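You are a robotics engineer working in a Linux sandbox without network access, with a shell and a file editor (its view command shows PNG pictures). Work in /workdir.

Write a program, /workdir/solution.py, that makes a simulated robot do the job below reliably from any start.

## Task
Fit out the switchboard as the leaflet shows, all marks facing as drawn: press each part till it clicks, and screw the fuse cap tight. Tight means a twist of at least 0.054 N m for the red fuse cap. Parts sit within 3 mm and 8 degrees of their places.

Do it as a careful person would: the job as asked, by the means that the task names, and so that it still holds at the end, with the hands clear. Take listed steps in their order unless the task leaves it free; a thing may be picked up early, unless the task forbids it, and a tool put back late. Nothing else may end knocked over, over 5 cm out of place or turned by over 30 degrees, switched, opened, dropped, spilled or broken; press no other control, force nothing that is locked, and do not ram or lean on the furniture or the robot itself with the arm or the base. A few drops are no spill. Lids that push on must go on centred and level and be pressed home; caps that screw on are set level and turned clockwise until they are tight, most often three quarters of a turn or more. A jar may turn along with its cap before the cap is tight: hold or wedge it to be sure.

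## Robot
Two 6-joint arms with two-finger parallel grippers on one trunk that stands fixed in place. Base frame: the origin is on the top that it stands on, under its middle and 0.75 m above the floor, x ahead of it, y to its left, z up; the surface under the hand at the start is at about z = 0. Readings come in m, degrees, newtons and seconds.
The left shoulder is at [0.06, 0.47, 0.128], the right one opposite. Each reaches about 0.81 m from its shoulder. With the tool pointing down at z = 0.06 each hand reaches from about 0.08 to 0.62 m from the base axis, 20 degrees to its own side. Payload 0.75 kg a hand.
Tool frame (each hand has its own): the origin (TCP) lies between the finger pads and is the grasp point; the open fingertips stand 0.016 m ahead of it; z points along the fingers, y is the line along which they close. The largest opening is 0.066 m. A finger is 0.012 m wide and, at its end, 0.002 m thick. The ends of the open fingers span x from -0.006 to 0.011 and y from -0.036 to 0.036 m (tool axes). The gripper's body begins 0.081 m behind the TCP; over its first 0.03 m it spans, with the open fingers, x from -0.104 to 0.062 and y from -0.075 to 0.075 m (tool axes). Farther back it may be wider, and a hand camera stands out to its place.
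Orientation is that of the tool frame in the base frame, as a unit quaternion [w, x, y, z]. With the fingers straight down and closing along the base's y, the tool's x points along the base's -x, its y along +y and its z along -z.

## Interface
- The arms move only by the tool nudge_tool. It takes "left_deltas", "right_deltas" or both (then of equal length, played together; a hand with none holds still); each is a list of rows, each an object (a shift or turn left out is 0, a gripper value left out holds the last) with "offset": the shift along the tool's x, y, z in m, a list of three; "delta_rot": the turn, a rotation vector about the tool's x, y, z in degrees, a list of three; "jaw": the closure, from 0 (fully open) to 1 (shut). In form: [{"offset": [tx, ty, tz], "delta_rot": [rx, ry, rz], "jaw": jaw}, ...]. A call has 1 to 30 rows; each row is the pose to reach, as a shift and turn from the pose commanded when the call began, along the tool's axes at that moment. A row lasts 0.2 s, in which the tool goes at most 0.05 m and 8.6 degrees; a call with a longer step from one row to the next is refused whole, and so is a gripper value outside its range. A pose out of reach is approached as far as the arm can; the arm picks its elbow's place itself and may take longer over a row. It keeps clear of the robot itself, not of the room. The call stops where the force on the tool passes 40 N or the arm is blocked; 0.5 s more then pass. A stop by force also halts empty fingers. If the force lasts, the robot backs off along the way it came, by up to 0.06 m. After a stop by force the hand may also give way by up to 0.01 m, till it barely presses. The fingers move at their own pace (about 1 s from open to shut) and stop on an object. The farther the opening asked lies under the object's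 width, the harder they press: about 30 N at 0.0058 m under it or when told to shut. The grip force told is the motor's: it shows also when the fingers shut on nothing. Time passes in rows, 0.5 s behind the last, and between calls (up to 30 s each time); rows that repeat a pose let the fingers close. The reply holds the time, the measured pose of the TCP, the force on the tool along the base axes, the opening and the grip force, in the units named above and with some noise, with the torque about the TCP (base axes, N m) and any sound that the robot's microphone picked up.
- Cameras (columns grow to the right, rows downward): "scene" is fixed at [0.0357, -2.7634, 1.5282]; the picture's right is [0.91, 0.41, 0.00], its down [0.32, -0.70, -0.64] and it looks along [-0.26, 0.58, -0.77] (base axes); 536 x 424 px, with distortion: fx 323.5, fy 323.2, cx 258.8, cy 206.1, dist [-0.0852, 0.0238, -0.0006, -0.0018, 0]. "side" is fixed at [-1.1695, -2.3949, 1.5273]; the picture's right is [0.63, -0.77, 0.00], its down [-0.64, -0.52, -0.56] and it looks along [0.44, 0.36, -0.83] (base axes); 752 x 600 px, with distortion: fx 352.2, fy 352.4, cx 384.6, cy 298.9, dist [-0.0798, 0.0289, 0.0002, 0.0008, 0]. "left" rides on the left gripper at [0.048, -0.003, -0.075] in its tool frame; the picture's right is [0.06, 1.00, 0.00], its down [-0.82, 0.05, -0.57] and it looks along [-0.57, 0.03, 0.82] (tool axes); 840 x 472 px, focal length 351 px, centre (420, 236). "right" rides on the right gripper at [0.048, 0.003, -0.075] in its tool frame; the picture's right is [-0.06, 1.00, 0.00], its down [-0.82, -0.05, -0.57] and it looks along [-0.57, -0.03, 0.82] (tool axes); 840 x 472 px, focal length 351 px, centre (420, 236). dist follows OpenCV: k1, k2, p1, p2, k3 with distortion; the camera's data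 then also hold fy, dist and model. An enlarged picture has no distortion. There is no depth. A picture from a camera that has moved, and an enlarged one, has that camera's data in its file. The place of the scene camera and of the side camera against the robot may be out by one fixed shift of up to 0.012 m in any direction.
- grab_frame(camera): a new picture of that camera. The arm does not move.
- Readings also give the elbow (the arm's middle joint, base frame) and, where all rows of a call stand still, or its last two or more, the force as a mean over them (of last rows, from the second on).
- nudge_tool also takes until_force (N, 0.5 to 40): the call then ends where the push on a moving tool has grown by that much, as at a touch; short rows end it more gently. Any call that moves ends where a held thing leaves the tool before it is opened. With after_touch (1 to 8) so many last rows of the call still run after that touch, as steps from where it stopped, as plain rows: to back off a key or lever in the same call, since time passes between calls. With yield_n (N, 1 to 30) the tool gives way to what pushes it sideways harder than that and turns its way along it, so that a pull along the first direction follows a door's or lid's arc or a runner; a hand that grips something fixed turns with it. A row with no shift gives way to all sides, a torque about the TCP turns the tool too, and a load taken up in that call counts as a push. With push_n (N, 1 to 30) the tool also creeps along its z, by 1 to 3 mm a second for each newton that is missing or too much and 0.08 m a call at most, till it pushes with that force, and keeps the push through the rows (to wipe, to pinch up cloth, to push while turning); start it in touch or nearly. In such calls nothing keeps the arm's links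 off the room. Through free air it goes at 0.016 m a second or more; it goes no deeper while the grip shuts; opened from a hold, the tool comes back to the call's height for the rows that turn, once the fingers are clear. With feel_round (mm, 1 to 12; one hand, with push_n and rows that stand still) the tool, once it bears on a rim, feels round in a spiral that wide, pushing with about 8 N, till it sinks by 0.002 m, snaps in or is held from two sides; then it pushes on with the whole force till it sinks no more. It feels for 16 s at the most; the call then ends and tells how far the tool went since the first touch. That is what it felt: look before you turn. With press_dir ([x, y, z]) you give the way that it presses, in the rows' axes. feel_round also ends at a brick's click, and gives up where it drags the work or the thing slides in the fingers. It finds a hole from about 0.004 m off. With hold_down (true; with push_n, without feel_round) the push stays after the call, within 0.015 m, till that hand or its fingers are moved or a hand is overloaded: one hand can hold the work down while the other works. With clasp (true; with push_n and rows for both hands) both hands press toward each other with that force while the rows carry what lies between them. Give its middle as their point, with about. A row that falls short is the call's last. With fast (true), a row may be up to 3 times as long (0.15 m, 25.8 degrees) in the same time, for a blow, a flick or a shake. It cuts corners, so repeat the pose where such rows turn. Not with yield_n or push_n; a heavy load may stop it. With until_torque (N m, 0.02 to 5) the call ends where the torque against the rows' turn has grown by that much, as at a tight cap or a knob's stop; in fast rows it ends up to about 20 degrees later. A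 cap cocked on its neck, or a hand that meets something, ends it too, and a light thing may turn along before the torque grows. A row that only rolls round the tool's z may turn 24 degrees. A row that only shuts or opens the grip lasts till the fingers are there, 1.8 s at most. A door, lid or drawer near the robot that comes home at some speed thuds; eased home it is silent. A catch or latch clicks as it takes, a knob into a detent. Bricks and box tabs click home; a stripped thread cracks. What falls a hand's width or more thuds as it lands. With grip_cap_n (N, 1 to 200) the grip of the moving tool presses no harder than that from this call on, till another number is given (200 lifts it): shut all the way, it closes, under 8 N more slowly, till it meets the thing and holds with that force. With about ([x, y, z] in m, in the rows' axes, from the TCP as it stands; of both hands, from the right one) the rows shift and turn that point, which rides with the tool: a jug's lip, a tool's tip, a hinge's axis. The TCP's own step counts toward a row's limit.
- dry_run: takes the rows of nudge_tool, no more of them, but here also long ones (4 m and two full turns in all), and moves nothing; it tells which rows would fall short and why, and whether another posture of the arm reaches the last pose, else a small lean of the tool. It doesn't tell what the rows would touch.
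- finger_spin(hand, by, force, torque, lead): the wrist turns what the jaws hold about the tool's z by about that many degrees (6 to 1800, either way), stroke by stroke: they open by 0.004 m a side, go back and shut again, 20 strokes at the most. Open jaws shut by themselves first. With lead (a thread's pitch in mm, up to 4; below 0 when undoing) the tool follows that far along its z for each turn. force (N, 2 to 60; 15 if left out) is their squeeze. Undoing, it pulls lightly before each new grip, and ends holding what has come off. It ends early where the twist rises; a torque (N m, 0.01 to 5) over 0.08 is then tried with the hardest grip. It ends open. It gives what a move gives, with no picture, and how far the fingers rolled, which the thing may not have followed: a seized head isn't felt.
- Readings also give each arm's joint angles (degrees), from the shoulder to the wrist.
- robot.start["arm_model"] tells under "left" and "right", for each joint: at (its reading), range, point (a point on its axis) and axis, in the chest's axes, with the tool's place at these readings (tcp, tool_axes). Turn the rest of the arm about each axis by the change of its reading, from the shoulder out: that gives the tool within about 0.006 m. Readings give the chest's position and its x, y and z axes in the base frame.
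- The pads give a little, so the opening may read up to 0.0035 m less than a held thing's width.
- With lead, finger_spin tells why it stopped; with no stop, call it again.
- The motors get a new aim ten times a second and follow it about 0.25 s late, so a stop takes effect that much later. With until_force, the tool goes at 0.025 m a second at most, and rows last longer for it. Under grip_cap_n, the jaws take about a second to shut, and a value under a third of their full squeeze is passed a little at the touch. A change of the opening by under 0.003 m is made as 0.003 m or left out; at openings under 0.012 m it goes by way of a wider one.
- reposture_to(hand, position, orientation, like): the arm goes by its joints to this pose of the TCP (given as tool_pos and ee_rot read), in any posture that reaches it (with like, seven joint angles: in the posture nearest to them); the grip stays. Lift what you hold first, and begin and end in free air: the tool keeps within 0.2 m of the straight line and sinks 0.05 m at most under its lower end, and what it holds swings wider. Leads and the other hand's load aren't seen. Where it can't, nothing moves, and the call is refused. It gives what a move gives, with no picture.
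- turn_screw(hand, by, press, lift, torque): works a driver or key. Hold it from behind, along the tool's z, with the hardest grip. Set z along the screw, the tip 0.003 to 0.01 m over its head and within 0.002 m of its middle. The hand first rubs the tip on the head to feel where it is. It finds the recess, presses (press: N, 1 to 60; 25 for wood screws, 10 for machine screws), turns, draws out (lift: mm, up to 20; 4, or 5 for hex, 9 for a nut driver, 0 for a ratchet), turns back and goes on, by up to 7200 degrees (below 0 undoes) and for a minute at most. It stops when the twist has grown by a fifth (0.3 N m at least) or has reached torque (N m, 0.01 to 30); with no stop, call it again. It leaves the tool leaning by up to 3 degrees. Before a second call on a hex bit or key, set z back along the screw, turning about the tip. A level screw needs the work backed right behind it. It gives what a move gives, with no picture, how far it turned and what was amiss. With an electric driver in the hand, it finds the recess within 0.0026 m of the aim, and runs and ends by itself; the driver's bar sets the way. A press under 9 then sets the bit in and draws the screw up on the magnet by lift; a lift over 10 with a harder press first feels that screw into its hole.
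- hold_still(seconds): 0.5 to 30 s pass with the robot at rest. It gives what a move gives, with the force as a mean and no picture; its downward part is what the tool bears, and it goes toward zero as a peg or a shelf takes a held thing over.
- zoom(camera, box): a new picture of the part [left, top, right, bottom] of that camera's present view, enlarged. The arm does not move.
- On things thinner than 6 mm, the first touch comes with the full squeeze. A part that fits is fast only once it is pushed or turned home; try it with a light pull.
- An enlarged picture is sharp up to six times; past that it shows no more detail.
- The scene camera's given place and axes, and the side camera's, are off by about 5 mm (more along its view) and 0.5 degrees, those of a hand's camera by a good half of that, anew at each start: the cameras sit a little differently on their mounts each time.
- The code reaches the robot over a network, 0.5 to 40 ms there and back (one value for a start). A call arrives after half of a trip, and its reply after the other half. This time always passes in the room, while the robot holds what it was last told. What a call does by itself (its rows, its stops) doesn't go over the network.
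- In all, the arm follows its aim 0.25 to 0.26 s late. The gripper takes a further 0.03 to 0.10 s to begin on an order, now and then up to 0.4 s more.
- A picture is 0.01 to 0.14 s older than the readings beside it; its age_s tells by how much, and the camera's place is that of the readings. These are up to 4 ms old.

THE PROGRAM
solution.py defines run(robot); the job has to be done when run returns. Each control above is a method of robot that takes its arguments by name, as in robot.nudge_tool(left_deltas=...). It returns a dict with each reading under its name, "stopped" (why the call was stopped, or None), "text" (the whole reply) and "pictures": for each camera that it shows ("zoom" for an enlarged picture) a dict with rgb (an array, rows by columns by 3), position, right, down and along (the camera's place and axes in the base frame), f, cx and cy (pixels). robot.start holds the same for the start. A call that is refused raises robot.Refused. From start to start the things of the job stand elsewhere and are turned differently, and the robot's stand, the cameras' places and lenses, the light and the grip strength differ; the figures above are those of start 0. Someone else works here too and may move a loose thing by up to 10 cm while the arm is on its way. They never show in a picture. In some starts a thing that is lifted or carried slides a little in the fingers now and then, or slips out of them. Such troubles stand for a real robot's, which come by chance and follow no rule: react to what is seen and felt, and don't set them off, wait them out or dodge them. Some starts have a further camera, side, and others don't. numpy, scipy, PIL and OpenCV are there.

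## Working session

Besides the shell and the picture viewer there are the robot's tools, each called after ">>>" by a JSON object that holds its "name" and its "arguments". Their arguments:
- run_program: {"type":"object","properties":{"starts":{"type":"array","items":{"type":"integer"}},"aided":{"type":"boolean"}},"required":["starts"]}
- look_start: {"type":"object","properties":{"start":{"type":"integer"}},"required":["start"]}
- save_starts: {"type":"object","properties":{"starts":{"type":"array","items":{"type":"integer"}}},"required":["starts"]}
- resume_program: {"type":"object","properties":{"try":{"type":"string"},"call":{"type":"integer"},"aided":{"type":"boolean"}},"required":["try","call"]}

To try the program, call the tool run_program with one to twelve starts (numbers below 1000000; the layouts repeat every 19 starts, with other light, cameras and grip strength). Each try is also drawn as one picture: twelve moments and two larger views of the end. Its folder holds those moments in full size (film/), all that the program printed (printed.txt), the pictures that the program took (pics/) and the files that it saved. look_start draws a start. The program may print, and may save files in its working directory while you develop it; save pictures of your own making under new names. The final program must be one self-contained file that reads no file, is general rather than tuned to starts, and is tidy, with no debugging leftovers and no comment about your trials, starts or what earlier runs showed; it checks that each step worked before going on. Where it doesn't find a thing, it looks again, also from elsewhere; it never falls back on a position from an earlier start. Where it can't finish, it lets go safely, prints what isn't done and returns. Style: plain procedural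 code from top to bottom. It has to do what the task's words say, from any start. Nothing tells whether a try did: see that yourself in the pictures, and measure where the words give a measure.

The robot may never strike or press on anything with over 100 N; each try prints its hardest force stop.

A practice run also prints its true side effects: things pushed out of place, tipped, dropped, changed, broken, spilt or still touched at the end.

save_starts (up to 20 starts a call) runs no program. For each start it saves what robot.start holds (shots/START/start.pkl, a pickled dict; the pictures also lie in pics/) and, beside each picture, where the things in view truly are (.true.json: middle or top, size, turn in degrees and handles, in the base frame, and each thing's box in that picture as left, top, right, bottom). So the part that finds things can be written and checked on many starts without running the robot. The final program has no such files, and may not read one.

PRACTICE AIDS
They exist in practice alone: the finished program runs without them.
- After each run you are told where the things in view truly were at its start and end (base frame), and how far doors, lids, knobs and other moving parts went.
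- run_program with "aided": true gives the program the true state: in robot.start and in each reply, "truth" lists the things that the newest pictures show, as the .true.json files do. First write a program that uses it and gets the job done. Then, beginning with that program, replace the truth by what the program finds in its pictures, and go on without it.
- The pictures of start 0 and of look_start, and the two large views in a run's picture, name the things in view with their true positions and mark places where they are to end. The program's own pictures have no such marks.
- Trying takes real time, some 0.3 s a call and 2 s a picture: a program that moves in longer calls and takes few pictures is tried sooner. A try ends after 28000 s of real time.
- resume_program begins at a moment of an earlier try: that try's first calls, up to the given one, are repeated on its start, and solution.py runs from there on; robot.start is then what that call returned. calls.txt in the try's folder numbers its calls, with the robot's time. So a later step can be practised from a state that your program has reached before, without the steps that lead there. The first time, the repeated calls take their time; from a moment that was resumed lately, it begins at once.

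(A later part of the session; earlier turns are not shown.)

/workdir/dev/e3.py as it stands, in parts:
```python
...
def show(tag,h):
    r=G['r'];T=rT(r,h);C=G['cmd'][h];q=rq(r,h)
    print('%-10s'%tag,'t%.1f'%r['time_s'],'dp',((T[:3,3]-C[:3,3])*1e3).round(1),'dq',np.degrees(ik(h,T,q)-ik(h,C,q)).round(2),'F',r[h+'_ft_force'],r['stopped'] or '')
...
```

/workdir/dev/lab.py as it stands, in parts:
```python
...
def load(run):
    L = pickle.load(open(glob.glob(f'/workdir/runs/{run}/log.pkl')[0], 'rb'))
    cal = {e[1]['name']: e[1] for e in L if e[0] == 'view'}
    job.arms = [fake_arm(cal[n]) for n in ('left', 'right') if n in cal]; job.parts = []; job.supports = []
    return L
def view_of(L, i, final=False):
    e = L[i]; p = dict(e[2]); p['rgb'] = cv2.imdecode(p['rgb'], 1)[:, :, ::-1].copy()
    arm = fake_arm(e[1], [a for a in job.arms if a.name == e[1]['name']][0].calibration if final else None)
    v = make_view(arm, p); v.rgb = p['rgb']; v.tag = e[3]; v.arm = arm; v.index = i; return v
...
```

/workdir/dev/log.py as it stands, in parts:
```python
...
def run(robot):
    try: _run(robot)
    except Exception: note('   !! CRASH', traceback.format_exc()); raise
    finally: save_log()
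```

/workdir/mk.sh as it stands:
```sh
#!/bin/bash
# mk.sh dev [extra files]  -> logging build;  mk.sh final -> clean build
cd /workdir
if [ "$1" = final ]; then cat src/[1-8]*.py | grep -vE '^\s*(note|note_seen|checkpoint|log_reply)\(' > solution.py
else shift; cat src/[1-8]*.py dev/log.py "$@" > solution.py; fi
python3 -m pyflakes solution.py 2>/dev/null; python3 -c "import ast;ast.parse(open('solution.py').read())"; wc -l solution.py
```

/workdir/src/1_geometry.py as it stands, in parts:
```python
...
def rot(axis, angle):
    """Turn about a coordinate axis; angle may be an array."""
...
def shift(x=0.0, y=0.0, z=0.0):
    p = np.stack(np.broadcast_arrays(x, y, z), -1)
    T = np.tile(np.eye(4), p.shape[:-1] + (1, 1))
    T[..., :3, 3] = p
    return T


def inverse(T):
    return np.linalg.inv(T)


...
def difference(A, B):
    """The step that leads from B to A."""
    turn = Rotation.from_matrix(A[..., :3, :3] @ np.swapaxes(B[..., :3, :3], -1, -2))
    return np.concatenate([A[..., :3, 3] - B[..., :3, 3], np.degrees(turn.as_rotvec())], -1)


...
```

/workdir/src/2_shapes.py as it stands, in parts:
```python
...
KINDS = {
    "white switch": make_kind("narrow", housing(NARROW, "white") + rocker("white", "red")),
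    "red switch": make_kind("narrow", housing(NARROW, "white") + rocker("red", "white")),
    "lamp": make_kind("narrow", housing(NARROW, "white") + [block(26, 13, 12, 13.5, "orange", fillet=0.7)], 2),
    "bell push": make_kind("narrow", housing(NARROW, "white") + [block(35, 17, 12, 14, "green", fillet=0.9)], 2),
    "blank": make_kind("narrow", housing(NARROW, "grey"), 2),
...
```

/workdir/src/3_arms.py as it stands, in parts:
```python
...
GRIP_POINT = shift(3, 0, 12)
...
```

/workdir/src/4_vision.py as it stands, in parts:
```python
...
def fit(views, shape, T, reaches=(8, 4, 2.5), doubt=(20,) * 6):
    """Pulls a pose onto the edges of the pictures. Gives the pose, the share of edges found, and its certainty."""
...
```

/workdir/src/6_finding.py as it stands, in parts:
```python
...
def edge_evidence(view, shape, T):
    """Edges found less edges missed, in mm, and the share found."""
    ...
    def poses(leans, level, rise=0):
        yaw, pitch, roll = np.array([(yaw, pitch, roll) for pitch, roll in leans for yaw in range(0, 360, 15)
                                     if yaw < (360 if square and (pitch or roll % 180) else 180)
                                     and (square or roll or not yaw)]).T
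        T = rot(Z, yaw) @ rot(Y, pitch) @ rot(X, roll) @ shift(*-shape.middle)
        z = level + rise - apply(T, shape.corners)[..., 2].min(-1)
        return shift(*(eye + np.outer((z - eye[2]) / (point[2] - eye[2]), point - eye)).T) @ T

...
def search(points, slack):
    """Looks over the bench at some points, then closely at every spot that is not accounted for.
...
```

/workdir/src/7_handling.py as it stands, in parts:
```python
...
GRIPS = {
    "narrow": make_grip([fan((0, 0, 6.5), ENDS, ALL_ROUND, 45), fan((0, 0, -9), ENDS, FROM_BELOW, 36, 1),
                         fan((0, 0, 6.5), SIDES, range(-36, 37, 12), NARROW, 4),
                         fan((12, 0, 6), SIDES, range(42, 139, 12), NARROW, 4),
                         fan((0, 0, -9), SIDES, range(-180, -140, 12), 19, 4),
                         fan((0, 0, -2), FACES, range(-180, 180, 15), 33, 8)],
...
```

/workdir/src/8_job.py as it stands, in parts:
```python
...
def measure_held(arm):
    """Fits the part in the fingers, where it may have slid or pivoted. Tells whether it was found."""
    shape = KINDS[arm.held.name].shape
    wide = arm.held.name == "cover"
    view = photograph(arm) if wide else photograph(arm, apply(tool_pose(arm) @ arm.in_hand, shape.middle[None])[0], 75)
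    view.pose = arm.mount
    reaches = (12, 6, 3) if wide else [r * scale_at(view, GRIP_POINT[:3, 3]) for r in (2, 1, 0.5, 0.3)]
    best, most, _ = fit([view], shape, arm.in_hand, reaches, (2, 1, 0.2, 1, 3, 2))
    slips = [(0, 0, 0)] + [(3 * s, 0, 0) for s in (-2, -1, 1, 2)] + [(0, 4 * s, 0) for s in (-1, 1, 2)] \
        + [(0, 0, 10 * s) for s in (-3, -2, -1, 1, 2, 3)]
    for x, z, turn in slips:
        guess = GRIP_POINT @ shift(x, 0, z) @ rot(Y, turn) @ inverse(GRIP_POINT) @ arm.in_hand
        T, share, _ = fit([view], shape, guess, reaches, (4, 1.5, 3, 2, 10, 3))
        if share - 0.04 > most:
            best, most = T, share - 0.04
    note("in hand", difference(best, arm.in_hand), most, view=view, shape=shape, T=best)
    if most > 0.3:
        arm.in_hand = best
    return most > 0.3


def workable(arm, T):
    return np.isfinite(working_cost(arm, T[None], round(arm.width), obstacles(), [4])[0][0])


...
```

View /workdir/v/a.jpg

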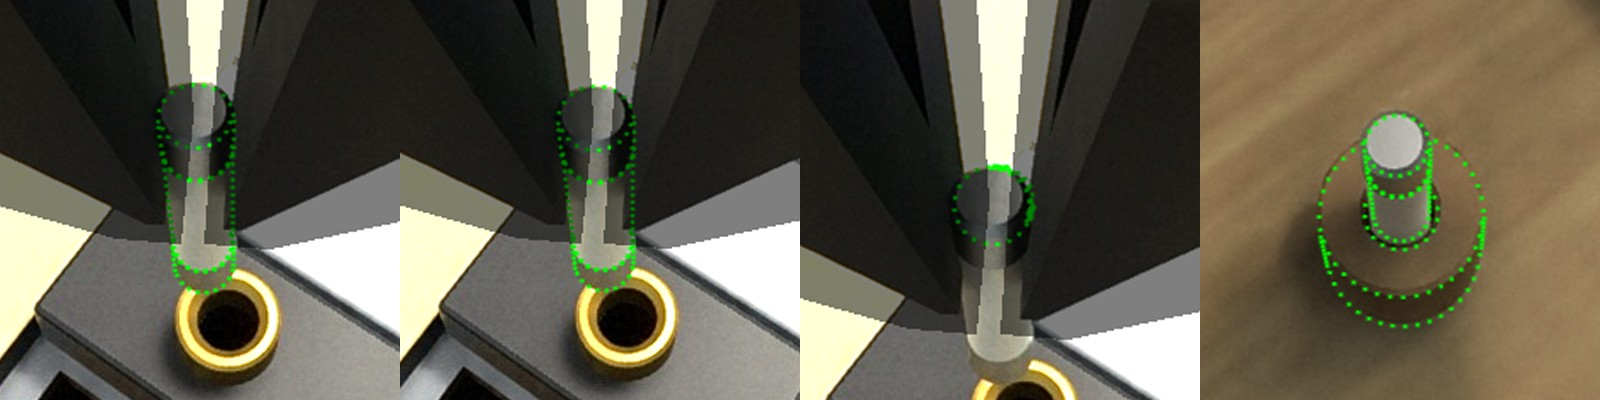

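```bash
cd /workdir && python3 - <<'EOF'
p='/workdir/src/8_job.py';s=open(p).read()
a=s.index('    best, most, _ = fit([view], shape, arm.in_hand');b=s.index('def workable')
s=s[:a]+'''    slips = [(x, 0, 0) for x in (-6, -3, 0, 3, 6)] + [(0, z, 0) for z in (-4, -2, 2, 4, 6, 9)] \\
        + [(0, 0, turn) for turn in (-30, -20, -10, 10, 20, 30)]
    fits = []
    for x, z, turn in slips:
        guess = GRIP_POINT @ shift(x, 0, z) @ rot(Y, turn) @ inverse(GRIP_POINT) @ arm.in_hand
        T = fit([view], shape, guess, reaches, (4, 1.5, 0.3, 2, 10, 3))[0]
        evidence, share = edge_evidence(view, shape, T)
        slip = difference(T @ inverse(arm.in_hand) @ GRIP_POINT, GRIP_POINT)
        fits.append((evidence - abs(slip) @ [1.2, 1.2, 0.5, 0.3, 0.2, 0.3], share, T))
    _, share, T = max(fits, key=lambda f: f[0])
    note("in hand", difference(T, arm.in_hand), share, view=view, shape=shape, T=T)
    if share > 0.35:
        arm.in_hand = T
    return share > 0.35


'''+s[b:]
open(p,'w').write(s)
EOF
cat > dev/t28.py <<'EOF'
exec(open('/workdir/dev/lab.py').read())
note=lambda *a,**k: print(*a)
L=load('016_start3')
for i,n,g in ((67,'fuse link',16),(143,'fuse cap',30),(12,'cover',2)):
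    arm=view_of(L,i).arm;arm.held=Record(name=n);arm.in_hand=inverse(GRIPS[KINDS[n].family].poses[g]);photograph=lambda *a:view_of(L,i);measure_held(arm)
    arm.in_hand=shift(z=-4)@inverse(GRIPS[KINDS[n].family].poses[g]);measure_held(arm)
EOF
python3 dev/t28.py; ./mk.sh dev
```

```text
in hand [ 1.24 -0.32 -2.04  0.17 -1.36 -0.03] 0.7071739172886999
in hand [ 2.15 -0.46 -0.01 -0.   -2.16 -0.09] 0.7515562185511004
in hand [ 1.19 -0.08  2.02  0.78  3.45 -0.82] 0.7727734625048661
in hand [ 1.19 -0.08  6.02  0.78  3.45 -0.82] 0.7727734625048661
in hand [-1.84  0.06  0.06 -0.1   0.33 -0.13] 0.5227813725166638
in hand [-1.25 -0.07  4.   -0.28  0.21 -0.21] 0.5159422471284304
1686 solution.py
```

```bash
cd /workdir && for f in 0.3 0.0; do sed -i -E "s/(\"metal\", fillet=)[0-9.]+/\1$f/g" src/2_shapes.py src/8_job.py; python3 dev/t28.py | head -2; done; sed -i -E "s/(\"metal\", fillet=)[0-9.]+/\10.2/g" src/2_shapes.py src/8_job.py; python3 dev/t28.py | head -2; ./mk.sh dev
```

```text
in hand [ 1.23 -0.33 -2.02  0.09 -1.58 -0.03] 0.744812596039283
in hand [ 2.11 -0.41  0.01  0.21 -2.27 -0.07] 0.7515649844231373
in hand [ 0.31 -0.22 -0.02  0.21 -0.99  0.04] 0.711803471177618
in hand [ 2.12 -0.39  0.01  0.31 -2.59 -0.05] 0.7244611398315621
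in hand [ 0.34 -0.19 -0.05  0.3  -0.9   0.02] 0.7031305597569669
in hand [ 2.09 -0.42  0.    0.18 -2.26 -0.07] 0.7408938609208126
1686 solution.py
```

>>> {"name": "run_program", "arguments": {"starts": [38,42,45,49]}}

```text
start 38: the program ran to its end; ended at 1806 s after 954 calls; force stops 0; side effects: none; picture: runs/020_start38/film.png
truly, at the start (base frame, m): ceramic fuse link middle [0.264, 0.185, 0.028], turned -90.0 degrees; white switch middle [0.483, -0.247, 0.023], turned -61.0 degrees; white switch middle [0.38, -0.336, 0.023], turned 68.0 degrees; white switch middle [0.456, -0.447, 0.018], turned -107.0 degrees; white switch middle [0.292, -0.426, 0.023], turned -15.0 degrees; white switch middle [0.417, -0.149, 0.023], turned 34.0 degrees; white switch middle [0.539, -0.312, 0.011], turned 2.0 degrees; fan regulator middle [0.479, 0.06, 0.032], turned -88.0 degrees; orange pilot lamp middle [0.208, -0.245, 0.023], turned -143.0 degrees; black fuse holder middle [0.53, -0.399, 0.017], turned 0.0 degrees; grey blank middle [0.316, -0.227, 0.023], turned 36.0 degrees; green bell push middle [0.188, -0.367, 0.018], turned -165.0 degrees; blue charging port middle [0.394, -0.231, 0.023], turned -176.0 degrees; red switch middle [0.352, -0.161, 0.023], turned 154.0 degrees; three-pin outlet middle [0.462, -0.01, 0.027], turned 155.0 degrees; gold cover frame middle [0.394, 0.295, 0.03], turned -90.0 degrees
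truly, at the end (base frame, m): ceramic fuse link middle [0.297, 0.066, 0.072], turned -100.0 degrees; white switch middle [0.374, 0.067, 0.055], turned -90.0 degrees; white switch middle [0.374, 0.022, 0.055], turned -90.0 degrees; white switch middle [0.374, -0.024, 0.055], turned -90.0 degrees; white switch middle [0.375, -0.001, 0.055], turned -90.0 degrees; white switch middle [0.374, 0.089, 0.055], turned -90.0 degrees; white switch middle [0.374, 0.044, 0.055], turned -90.0 degrees; fan regulator middle [0.374, -0.057, 0.058], turned -90.0 degrees; orange pilot lamp middle [0.296, 0.089, 0.053], turned -90.0 degrees; black fuse holder middle [0.296, 0.067, 0.057], turned -92.0 degrees; grey blank middle [0.296, 0.044, 0.053], turned -90.0 degrees; green bell push middle [0.296, 0.022, 0.055], turned -89.0 degrees; blue charging port middle [0.296, -0.001, 0.053], turned -90.0 degrees; red switch middle [0.297, -0.024, 0.055], turned -90.0 degrees; three-pin outlet middle [0.296, -0.058, 0.053], turned -90.0 degrees; gold cover frame middle [0.335, 0.01, 0.06], turned -90.0 degrees
All parts are fitted and the fuse cap is tight.

start 42: the program ran to its end; ended at 1933 s after 953 calls; force stops 0; side effects: none; picture: runs/020_start42/film.png
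truly, at the start (base frame, m): ceramic fuse link middle [0.264, 0.185, 0.028], turned -90.0 degrees; white switch middle [0.498, -0.311, 0.023], turned -173.0 degrees; white switch middle [0.312, -0.157, 0.023], turned -147.0 degrees; white switch middle [0.277, -0.346, 0.023], turned -94.0 degrees; white switch middle [0.184, -0.102, 0.015], turned 168.0 degrees; white switch middle [0.48, 0.016, 0.023], turned -12.0 degrees; white switch middle [0.37, -0.218, 0.023], turned -6.0 degrees; fan regulator middle [0.454, 0.135, 0.032], turned 170.0 degrees; orange pilot lamp middle [0.306, -0.427, 0.023], turned -64.0 degrees; black fuse holder middle [0.447, -0.391, 0.023], turned 6.0 degrees; grey blank middle [0.241, -0.207, 0.023], turned 2.0 degrees; green bell push middle [0.543, -0.399, 0.016], turned 16.0 degrees; blue charging port middle [0.231, -0.281, 0.023], turned 38.0 degrees; red switch middle [0.381, -0.146, 0.023], turned 160.0 degrees; three-pin outlet middle [0.465, -0.052, 0.027], turned -79.0 degrees; gold cover frame middle [0.394, 0.295, 0.03], turned -90.0 degrees
truly, at the end (base frame, m): white switch middle [0.374, 0.022, 0.055], turned -90.0 degrees; white switch middle [0.374, 0.067, 0.055], turned -90.0 degrees; white switch middle [0.374, -0.001, 0.055], turned -90.0 degrees; white switch middle [0.375, -0.023, 0.055], turned -90.0 degrees; white switch middle [0.374, 0.044, 0.055], turned -90.0 degrees; fan regulator middle [0.374, -0.057, 0.058], turned -90.0 degrees; orange pilot lamp middle [0.296, 0.089, 0.053], turned 90.0 degrees; black fuse holder middle [0.296, 0.067, 0.057], turned -91.0 degrees; grey blank middle [0.296, 0.044, 0.053], turned -90.0 degrees; green bell push middle [0.296, 0.022, 0.054], turned 90.0 degrees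; blue charging port middle [0.296, -0.001, 0.053], turned 90.0 degrees; red switch middle [0.296, -0.024, 0.055], turned -90.0 degrees; three-pin outlet middle [0.296, -0.058, 0.053], turned -90.0 degrees; gold cover frame middle [0.335, 0.01, 0.06], turned -90.0 degrees; red fuse cap middle [0.296, 0.067, 0.08], turned 179.0 degrees; blue regulator knob middle [0.374, -0.057, 0.077], turned -123.0 degrees
All parts are fitted and the fuse cap is tight.

start 45: the program ran to its end; ended at 2480 s after 1291 calls; force stops 0; side effects: none; picture: runs/020_start45/film.png
truly, at the start (base frame, m): ceramic fuse link middle [0.264, 0.185, 0.028], turned -90.0 degrees; white switch middle [0.219, -0.121, 0.023], turned -30.0 degrees; white switch middle [0.315, -0.279, 0.023], turned 24.0 degrees; white switch middle [0.212, -0.252, 0.023], turned 145.0 degrees; white switch middle [0.287, -0.356, 0.023], turned 88.0 degrees; white switch middle [0.461, -0.163, 0.023], turned -17.0 degrees; white switch middle [0.229, -0.356, 0.023], turned -82.0 degrees; fan regulator middle [0.459, 0.134, 0.032], turned 112.0 degrees; orange pilot lamp middle [0.213, -0.024, 0.023], turned 105.0 degrees; black fuse holder middle [0.402, -0.358, 0.023], turned -116.0 degrees; grey blank middle [0.471, -0.41, 0.023], turned 33.0 degrees; green bell push middle [0.271, -0.41, 0.023], turned -163.0 degrees; blue charging port middle [0.473, -0.261, 0.023], turned -171.0 degrees; red switch middle [0.345, -0.206, 0.023], turned -172.0 degrees; three-pin outlet middle [0.479, -0.04, 0.027], turned -3.0 degrees; gold cover frame middle [0.394, 0.295, 0.03], turned -90.0 degrees
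truly, at the end (base frame, m): ceramic fuse link middle [0.264, 0.185, 0.028], turned -90.0 degrees; white switch middle [0.374, 0.088, 0.055], turned -90.0 degrees; white switch middle [0.374, 0.02, 0.055], turned -90.0 degrees; white switch middle [0.374, 0.043, 0.055], turned -90.0 degrees; white switch middle [0.374, -0.025, 0.055], turned -90.0 degrees; white switch middle [0.374, 0.066, 0.055], turned -90.0 degrees; white switch middle [0.374, -0.002, 0.055], turned -90.0 degrees; fan regulator middle [0.374, -0.059, 0.058], turned -90.0 degrees; orange pilot lamp middle [0.296, 0.088, 0.053], turned 90.0 degrees; black fuse holder middle [0.296, 0.066, 0.057], turned -90.0 degrees; grey blank middle [0.296, 0.043, 0.053], turned -90.0 degrees; green bell push middle [0.296, 0.02, 0.054], turned -90.0 degrees; blue charging port middle [0.296, -0.002, 0.053], turned -90.0 degrees; red switch middle [0.296, -0.025, 0.055], turned -90.0 degrees; three-pin outlet middle [0.296, -0.059, 0.053], turned -90.0 degrees; gold cover frame middle [0.335, 0.009, 0.06], turned -90.0 degrees
Not done: fuse link, fuse cap, knob

start 49: the program ran to its end; ended at 1855 s after 956 calls; force stops 1, the hardest at 40 N; side effects: none; picture: runs/020_start49/film.png
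truly, at the start (base frame, m): white switch middle [0.236, -0.19, 0.023], turned -144.0 degrees; white switch middle [0.531, -0.136, 0.018], turned 16.0 degrees; white switch middle [0.348, -0.277, 0.023], turned 86.0 degrees; white switch middle [0.486, -0.016, 0.023], turned -98.0 degrees; white switch middle [0.354, -0.361, 0.015], turned -70.0 degrees; fan regulator middle [0.47, 0.169, 0.032], turned -170.0 degrees; orange pilot lamp middle [0.208, -0.037, 0.023], turned 59.0 degrees; black fuse holder middle [0.496, -0.251, 0.023], turned 1.0 degrees; grey blank middle [0.288, -0.287, 0.023], turned -36.0 degrees; green bell push middle [0.427, -0.362, 0.016], turned -109.0 degrees; blue charging port middle [0.317, -0.172, 0.023], turned -132.0 degrees; red switch middle [0.388, -0.089, 0.023], turned -144.0 degrees; three-pin outlet middle [0.465, 0.079, 0.027], turned -82.0 degrees; gold cover frame middle [0.394, 0.395, 0.03], turned -90.0 degrees; red fuse cap middle [0.158, 0.083, 0.01], turned 107.0 degrees; blue regulator knob middle [0.205, 0.197, 0.02], turned -38.0 degrees
truly, at the end (base frame, m): white switch middle [0.374, 0.143, 0.055], turned -90.0 degrees; white switch middle [0.374, 0.165, 0.055], turned -90.0 degrees; white switch middle [0.375, 0.098, 0.055], turned -90.0 degrees; white switch middle [0.375, 0.12, 0.055], turned -90.0 degrees; white switch middle [0.375, 0.075, 0.055], turned -90.0 degrees; fan regulator middle [0.374, 0.041, 0.058], turned -90.0 degrees; orange pilot lamp middle [0.296, 0.188, 0.053], turned -90.0 degrees; grey blank middle [0.296, 0.143, 0.053], turned -90.0 degrees; green bell push middle [0.296, 0.12, 0.055], turned 90.0 degrees; red switch middle [0.296, 0.075, 0.055], turned -90.0 degrees; three-pin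 outlet middle [0.296, 0.041, 0.053], turned -90.0 degrees; gold cover frame middle [0.335, 0.109, 0.06], turned 90.0 degrees; red fuse cap middle [0.297, 0.166, 0.081], turned 64.0 degrees; blue regulator knob middle [0.374, 0.041, 0.076], turned -98.0 degrees; new armature middle [0.219, -0.61, 0.078], turned -90.0 degrees; wooden armature block middle [0.219, -0.61, 0.012], turned -90.0 degrees
All parts are fitted and the fuse cap is tight.
```

```bash
cd /workdir; for s in 38 42 45 49; do echo "== $s"; grep -E '!!|sweep|search near' runs/020_start$s/notes.txt | cut -c1-210 | head -16; done
```

```text
== 38
109 196 checkpoint sweep 0: 18 parts
142 239 checkpoint sweep 1: 18 parts
615 1155    !! grasp failed
617 1157 search near [-145.1 -377.3   18.4]
618 1162    !! travel fell short [ 3.4 -3.3 -2.4  1.9  6.   5.2]
900 1706    !! nudge_tool stopped in row 11 (left hand): the torque grew by the amount asked; the commanded pose is now the measured one []
907 1722    !! nudge_tool stopped in row 4 (left hand): the torque grew by the amount asked; the commanded pose is now the measured one []
== 42
108 196 checkpoint sweep 0: 18 parts
141 240 checkpoint sweep 1: 18 parts
259 493 search near [-170.1  140.2   17.3]
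820 1618 search near [-50.8 368.   21.7]
830 1643 search near [-50.7 368.2  21.6]
907 1827    !! nudge_tool stopped in row 11 (left hand): the torque grew by the amount asked; the commanded pose is now the measured one []
914 1841    !! nudge_tool stopped in row 3 (left hand): the torque grew by the amount asked; the commanded pose is now the measured one []
943 1908    !! nudge_tool None ['the left tool went since the first touch: [-0.0011, 0.0024, -0.0003]']
== 45
108 190 checkpoint sweep 0: 18 parts
143 262 checkpoint sweep 1: 18 parts
273 526 search near [-171.1  199.8   17.5]
845 1597    !! searching bench for red switch
879 1648    !! searching bench for red switch
928 1771    !! searching bench for red switch
964 1841    !! searching bench for red switch
1008 1932    !! searching bench for red switch
1046 2005    !! searching bench for red switch
1170 2246    !! searching bench for fuse link
1204 2291    !! searching bench for fuse link
1246 2389    !! searching bench for fuse link
== 49
116 224 checkpoint sweep 0: 16 parts
154 304 checkpoint sweep 1: 17 parts
192 382 checkpoint sweep 2: 18 parts
401 789    !! grasp failed
403 792 search near [  20.9 -470.6   13.1]
686 1363    !! nudge_tool None ['the right forearm leant on something, up to 6 N']
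695 1370    !! nudge_tool None ['the right forearm leant on something, up to 11 N']
696 1376    !! nudge_tool None ['the right forearm leant on something, up to 4 N']
696 1376    !! travel fell short [ 3.3  2.   3.4  0.2 -5.   3.2]
905 1773    !! nudge_tool stopped in row 14 (left hand): the torque grew by the amount asked; the commanded pose is now the measured one []
917 1793    !! nudge_tool stopped in row 3 (left hand): the torque grew by the amount asked; the commanded pose is now the measured one []
942 1831    !! nudge_tool stopped in row 5 (left hand): the force on the tool passed its limit at 40 N (the readings are from after the  []
943 1832    !! nudge_tool None []
944 1833    !! nudge_tool None []
945 1834    !! reposture_to None []
946 1835    !! nudge_tool None []
```

```bash
cd /workdir && for s in 42 49; do echo "== $s"; sed -n '/==== knob/,$p' runs/020_start$s/notes.txt | cut -c1-130 | tail -9; done;  sed -n '/==== fuse cap/,/==== knob/p' runs/020_start42/notes.txt | cut -c1-130 | tail -11; sed -n '/==== fuse link/,$p' runs/020_start45/notes.txt | cut -c1-130 | head -14
```

```text
== 42
937 1879 pushed 20 [ 3.1 -3.6  3.1] [-4.   7.5 19.3] 0
938 1882 pushed 28 [ 5.  -5.5 -3. ] [-4.5  7.9 29.7] 0
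942 1888 tips [-6.7  7.7 25.5] [-4.2  4.7 -1.4]
943 1908    !! nudge_tool None ['the left tool went since the first touch: [-0.0011, 0.0024, -0.0003]']
944 1912 pressed [ -1.1  -2.1 -16.8] [-7.7  8.9 31.4]
945 1913 tips [ -4.2   6.5 -14.1] [-4.4  7.9 -0.4]
946 1916 pressed [  2.6  -4.3 -16.9] [-6.5  7.8 32.6]
947 1918 tips [ -4.1   7.  -15.8] [-4.2  6.8  0.1]
948 1921 pressed [  2.4  -2.9 -16.8] [-6.4  8.8 31.3]
== 49
950 1842    !! nudge_tool None []
950 1842 tips [ 0.7 -1.1  6.6] [ 2.8 -3.6  0.7]
951 1845    !! nudge_tool None []
951 1845 pressed [ 1.  -1.4  0.6] [-4.8  8.3 32.4]
952 1846    !! nudge_tool None []
953 1847    !! reposture_to None []
954 1849    !! nudge_tool None []
955 1853    !! nudge_tool None []
956 1855    !! nudge_tool None []
877 1743 case [ 1.2 -0.  -0.2 -0.1  0.  -0.1] 0.47 #1001
881 1749 hover [0.  0.1 0.6] [ 0.5 -0.3 -0.2] [-59.6  24.3  76.9  -1.3  78.7  -0.7]
882 1751 down [-0.1  0.   0.2] [ 1.  -0.5  1.7]
883 1753 pushed [ 0.  -0.1  0.2] [-0.1  0.   6.7]
885 1763 turned 149.40 0 [0.09, 0.03, 0.03] [ 1.  -2.3  0.3] 18.50 94.78
894 1793 turned 298.89 0 [0.04, -0.03, 0.04] [ 0.9 -1.   0.7] 18.20 94.46
907 1827    !! nudge_tool stopped in row 11 (left hand): the torque grew by the amount asked; the commanded pose is now the measur
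907 1827 turned 276.34 1 [0.03, -0.05, -0.18] [ 0.3 -0.7  1.8] 18.00 94.77
914 1841    !! nudge_tool stopped in row 3 (left hand): the torque grew by the amount asked; the commanded pose is now the measure
914 1841 turned 2.70 2 [-0.02, -0.06, -0.16] [-0.8  1.   0.1] 18.50 94.99
918 1846 checkpoint ==== knob
1170 2246 checkpoint ==== fuse link
1170 2246    !! searching bench for fuse link
1204 2291    !! searching bench for fuse link
1240 2376 found knob [-123.4  314.4   20.1] t0 d12.0 0.68 [] #1404
1242 2380 found fuse cap [-60.8 367.6  21.8] t90 d1.2 0.58 [] #1407
1244 2384 clue nothing [-46. 138.  20.] #1410
1246 2389 clue nothing [ 80. 134.  20.] #1413
1246 2389    !! searching bench for fuse link
1282 2456 found knob [-123.7  313.5   19.9] t0 d3.0 0.66 [] #1450
1284 2460 found fuse cap [-61.5 366.9  21.7] t90 d1.8 0.47 [] #1453
1286 2465 clue nothing [-64. 140.  20.] #1456
1288 2469 clue nothing [94. 14. 20.] #1459
```

```bash
cd /workdir && for s in 38 42 49; do echo "== $s"; sed -n '/==== knob/,$p' runs/020_start$s/notes.txt | grep -v 'None \[\]' | cut -c1-125 | grep -E 'review|in hand|hover|down|pushed|tips|case|felt' | head -14| tail -8; done; python3 - <<'EOF'
import cv2,glob
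ims=[]
import subprocess,re
for s in (38,42,49):
    t=open(f'/workdir/runs/020_start{s}/notes.txt').read().split('==== knob')[1]
    idx=[re.findall(p+r'.*#(\d+)',t)[-1] for p in ('review knob','in hand')]
    subprocess.run(['python3','dev/show.py',f'020_start{s}']+idx);ims.append(cv2.resize(cv2.imread('v/a.jpg'),None,fx=.7,fy=.7))
cv2.imwrite('v/a.jpg',cv2.hconcat(ims))
EOF
```

```text
== 38
921 1745 set down [1.  0.5 0.1] [ 1.9  0.4 -0.1] 26.20
926 1759 review knob [-169.4   49.2    7.9] t0 d1.4 0.66 [] #1050
936 1777 in hand [-0.2  0.   1.5  0.7 -1.2 -1.2] 0.76 #1061
937 1777 case [ 1.2 -0.9 -0.7  0.  -0.  -0.1] 0.50 #1063
945 1788 hover [-0.4 -0.   0.2] [ 0.9  1.  -0.5] [52.8 35.5 61.2  0.5 82.4 11.6]
946 1789 down [-0.7  0.5  3.7] [ 0.   1.2 -1.7]
947 1792 pushed 20 [-0.1  0.9 -0.7] [-3.9 -5.8 22.5] 0
948 1795 pushed 28 [ 1.   2.4 -6.2] [-5.5 -5.5 29.5] 1
== 42
928 1865 case [ 1.  -0.2 -0.3  0.   0.   0.1] 0.55 #1055
935 1875 hover [ 0.1  0.4 -0.6] [0.2 0.3 0. ] [-60.3  47.5  41.3   2.2  77.3 163.6]
936 1876 down [0.  0.6 7.3] [-4.5  9.3 -1.3]
937 1879 pushed 20 [ 3.1 -3.6  3.1] [-4.   7.5 19.3] 0
938 1882 pushed 28 [ 5.  -5.5 -3. ] [-4.5  7.9 29.7] 0
942 1888 tips [-6.7  7.7 25.5] [-4.2  4.7 -1.4]
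945 1913 tips [ -4.2   6.5 -14.1] [-4.4  7.9 -0.4]
947 1918 tips [ -4.1   7.  -15.8] [-4.2  6.8  0.1]
== 49
923 1803 review knob [-129.2   87.    20.2] t0 d0.2 0.64 [] #1041
930 1815 in hand [ 0.   0.   0.6 -0.2 -1.7  1.7] 0.78 #1049
931 1815 case [ 0.8 -0.7 -0.3  0.   0.1  0. ] 0.58 #1051
939 1825 hover [ 0.  -0.9 -1.9] [ 4.2 -5.  -1. ] [-53.8  40.8  52.7  -0.3  88.1  21.2]
940 1827 down [ 0.2 -0.6  6.6] [ 3.9 -5.3  6.4]
941 1830 pushed 20 [ 0.7 -3.6  2.8] [-1.8  1.8 20.5] 0
942 1831 pushed 28 [ 0.8 -4.5 -3.1] [1.  0.3 1.8] 0
950 1842 tips [ 0.7 -1.1  6.6] [ 2.8 -3.6  0.7]
```

View /workdir/v/a.jpg

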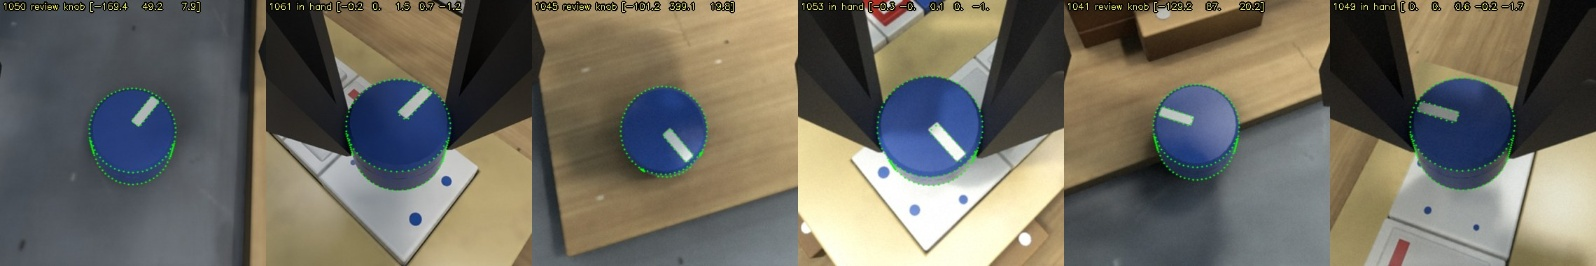

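```bash
cd /workdir && cat > dev/ins.py <<'EOF'
# usage: ins.py run  -> table of insertions
import re,sys,glob,numpy as np
np.set_printoptions(precision=1,suppress=True,linewidth=200)
rows={}
for f in sorted(glob.glob(f'/workdir/runs/{sys.argv[1]}*/notes.txt')):
    for l in open(f):
        v=[np.array(x.replace(',',' ').split(),float) for x in re.findall(r'\[([-\d. ,e]+)\]',l)] if re.search(' (hover|down|pushed|in hand) ',l) else None
        if '====' in l: name=l.split('==== ')[1].strip();k=name if name in('cover','fuse link','fuse cap','knob') else 'module'
        elif ' hover ' in l: h=v;r=None
        elif ' down ' in l and 'set' not in l: r=[h[2][2],np.hypot(*h[0][:2]),h[0][2],np.hypot(*v[0][:2]),v[0][2],0];rows.setdefault(k,[]).append(r)
        elif re.search(' pushed \d\d ',l) and l.strip()[-1]!='0': r[5]=int(l.split()[3])
print('elbow hover_xy hover_z down_xy down_z click')
for k,r in rows.items():
    r=np.array(r)
    if k=='module': print(k,len(r),'\n',np.percentile(r,[0,10,50,90,100],axis=0),dict(zip(*[x.tolist() for x in np.unique(r[:,5],return_counts=True)])))
    else: print(k,*r)
EOF
python3 dev/ins.py 020; grep -E "found fuse link|found red|review red|==== red|search" runs/020_start45/notes.txt | cut -c1-110 | head -12;  sed -n '/==== red switch/,/==== outlet/p' runs/020_start45/notes.txt | cut -c1-110 | head -8; python3 dev/hist.py 020_start49 684 697 | cut -c1-170
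```

```text
elbow hover_xy hover_z down_xy down_z click
module 56 
 [[ 41.1   0.   -1.6   0.    5.2  20. ]
 [ 47.7   0.2  -0.6   0.2   7.5  20. ]
 [ 68.5   0.4   0.1   0.4   9.4  20. ]
 [ 90.    0.7   0.8   0.9  11.4  20. ]
 [107.1   1.4   2.6   1.3  12.1  28. ]] {20.0: 52, 28.0: 4}
cover [51.   0.5 -0.1  0.8 -1.5  0. ] [56.1  0.3  0.2  0.7 -1.6  0. ] [57.3  0.2 -0.7  0.8 -0.1  0. ] [86.5  0.7 -0.7  0.4 -1.1  0. ]
fuse link [75.3  0.2  0.5  1.1  4.9  0. ] [75.2  0.3  0.8  0.3  5.1  0. ] [100.1   0.5  -0.    0.4   3.2   0. ]
fuse cap [74.3  0.2  0.8  0.2 -0.2  0. ] [76.9  0.1  0.6  0.1  0.2  0. ] [99.5  0.4  0.5  0.2  0.3  0. ]
knob [61.2  0.4  0.2  0.9  3.7 28. ] [41.3  0.4 -0.6  0.6  7.3  0. ] [52.7  0.9 -1.9  0.6  6.6  0. ]
79 130 found fuse link [-69.9 174.6  28. ] t0 d5.7 0.49 [] #80
104 181 found red switch [  10.7 -216.9   23.1] t84 d1.1 0.86 [30] #117
273 526 search near [-171.1  199.8   17.5]
626 1169 review red switch [-119.8  -35.9   22.2] t84 d1.6 0.73 [0] #726
825 1546 checkpoint ==== red switch
829 1561 review red switch [  10.2 -216.5   23. ] t84 d0.6 0.69 [284] #958
845 1597    !! searching bench for red switch
879 1648    !! searching bench for red switch
923 1756 found red switch [-170.6  -68.9   16.8] t0 d1.7 0.66 [218] #1059
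928 1771    !! searching bench for red switch
964 1841    !! searching bench for red switch
1004 1919 found red switch [-170.8  -68.6   16.5] t1 d1.3 0.71 [218] #1146
825 1546 checkpoint ==== red switch
825 1546 plan red switch right 45.00 59.00 False
829 1561 review red switch [  10.2 -216.5   23. ] t84 d0.6 0.69 [284] #958
831 1566 at grasp [ 0.3 -0.3 -0.7] [ 0.1 -0.6 -1. ]
832 1568 gripped 43.70 32.40
836 1579 in hand [-0.1 -0.2 -0.6  0.   0.3 -0. ] 0.74 #966
840 1584 set down [-0.8  0.3  0.8] [0.2 0.4 0.6] 43.70
842 1587 plan red switch left 45.00 59.00 True
684 1360.3 nudge r 21 at [-217.1  125.2   55.8] q [ 93.  58.  39. -37.  51.  58.] lag [-0.1  0.4 -0.6  0.1  0.5 -0.3] F [-1.  1. -1.] w 43.9  
685 view 
686 1362.6 nudge r 8 at [-213.5  124.7   29.6] q [ 93.  59.  42. -40.  48.  63.] lag [ 0.1  0.6 -0.3  0.1  0.  -0.1] F [ 1. -5. -0.] w 43.9  
687 1363.8 nudge r 3 at [-213.3  124.7   29. ] q [ 93.  60.  42. -40.  48.  63.] lag [ 0.2  0.6 -0.  -0.2 -0.2  0.1] F [ 1. -3.  1.] w 43.9  
688 1364.5 nudge r 3 at [-213.4  124.8   29. ] q [ 93.  60.  41. -40.  48.  63.] lag [ 0.2  0.6  0.1 -0.3 -0.3  0.2] F [ 1. -2.  1.] w 43.9  
689 1365.2 nudge r 3 at [-213.6  124.6   28.5] q [ 93.  60.  42. -40.  48.  63.] lag [ 0.2  0.8 -0.  -0.3 -0.3  0.1] F [ 0. -2.  0.] w 43.9  
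690 1365.9 nudge r 3 at [-213.6  124.6   28.4] q [ 93.  60.  42. -40.  48.  63.] lag [ 0.2  0.9 -0.  -0.3 -0.4  0.1] F [-0. -1.  1.] w 43.9  
691 1366.6 nudge r 3 at [-213.6  124.6   28.4] q [ 93.  60.  42. -40.  48.  63.] lag [ 0.3  1.  -0.  -0.3 -0.4  0.1] F [ 1. -4.  2.] w 43.9  
692 1367.3 nudge r 3 at [-213.6  124.6   28.3] q [ 93.  60.  42. -40.  48.  63.] lag [ 0.3  1.1 -0.1 -0.4 -0.5  0.1] F [ 1. -4.  2.] w 43.9  
693 1368.0 nudge r 3 at [-213.6  124.6   28.3] q [ 93.  60.  42. -40.  48.  63.] lag [ 0.3  1.2 -0.1 -0.4 -0.5  0.1] F [-1. -3.  1.] w 43.9  
694 1368.9 nudge r 1 at [-214.2  126.    28.8] q [ 93.  60.  42. -40.  47.  63.] lag [ 0.3  1.3 -0.2 -0.3  0.  -0. ] F [0. 5. 1.] w 58.7  
695 1369.8 nudge r 7 at [-210.5  118.1   34.9] q [ 93.  57.  45. -41.  47.  65.] lag [ 2.6 -6.9  8.8 -1.8  0.2  3.4] F [-1. 13. -2.] w 58.7  
696 1376.4 nudge r 28 at [   4.7 -568.5  296.4] q [  3. -23.  98.   0.  90.   3.] lag [-3.3 -2.1 -3.4 -0.2  5.  -3.2] F [-2.  0. -1.] w 58.7  
697 1377.7 nudge r 4 at [   3.  -568.5  324.9] q [  3. -22.  92.   0.  95.   3.] lag [-3.6 -1.2 -4.6 -0.1  5.4 -3.6] F [-2.  1. -4.] w 58.7  /workdir/dev/ins.py:11: SyntaxWarning: invalid escape sequence '\d'
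  elif re.search(' pushed \d\d ',l) and l.strip()[-1]!='0': r[5]=int(l.split()[3])
```

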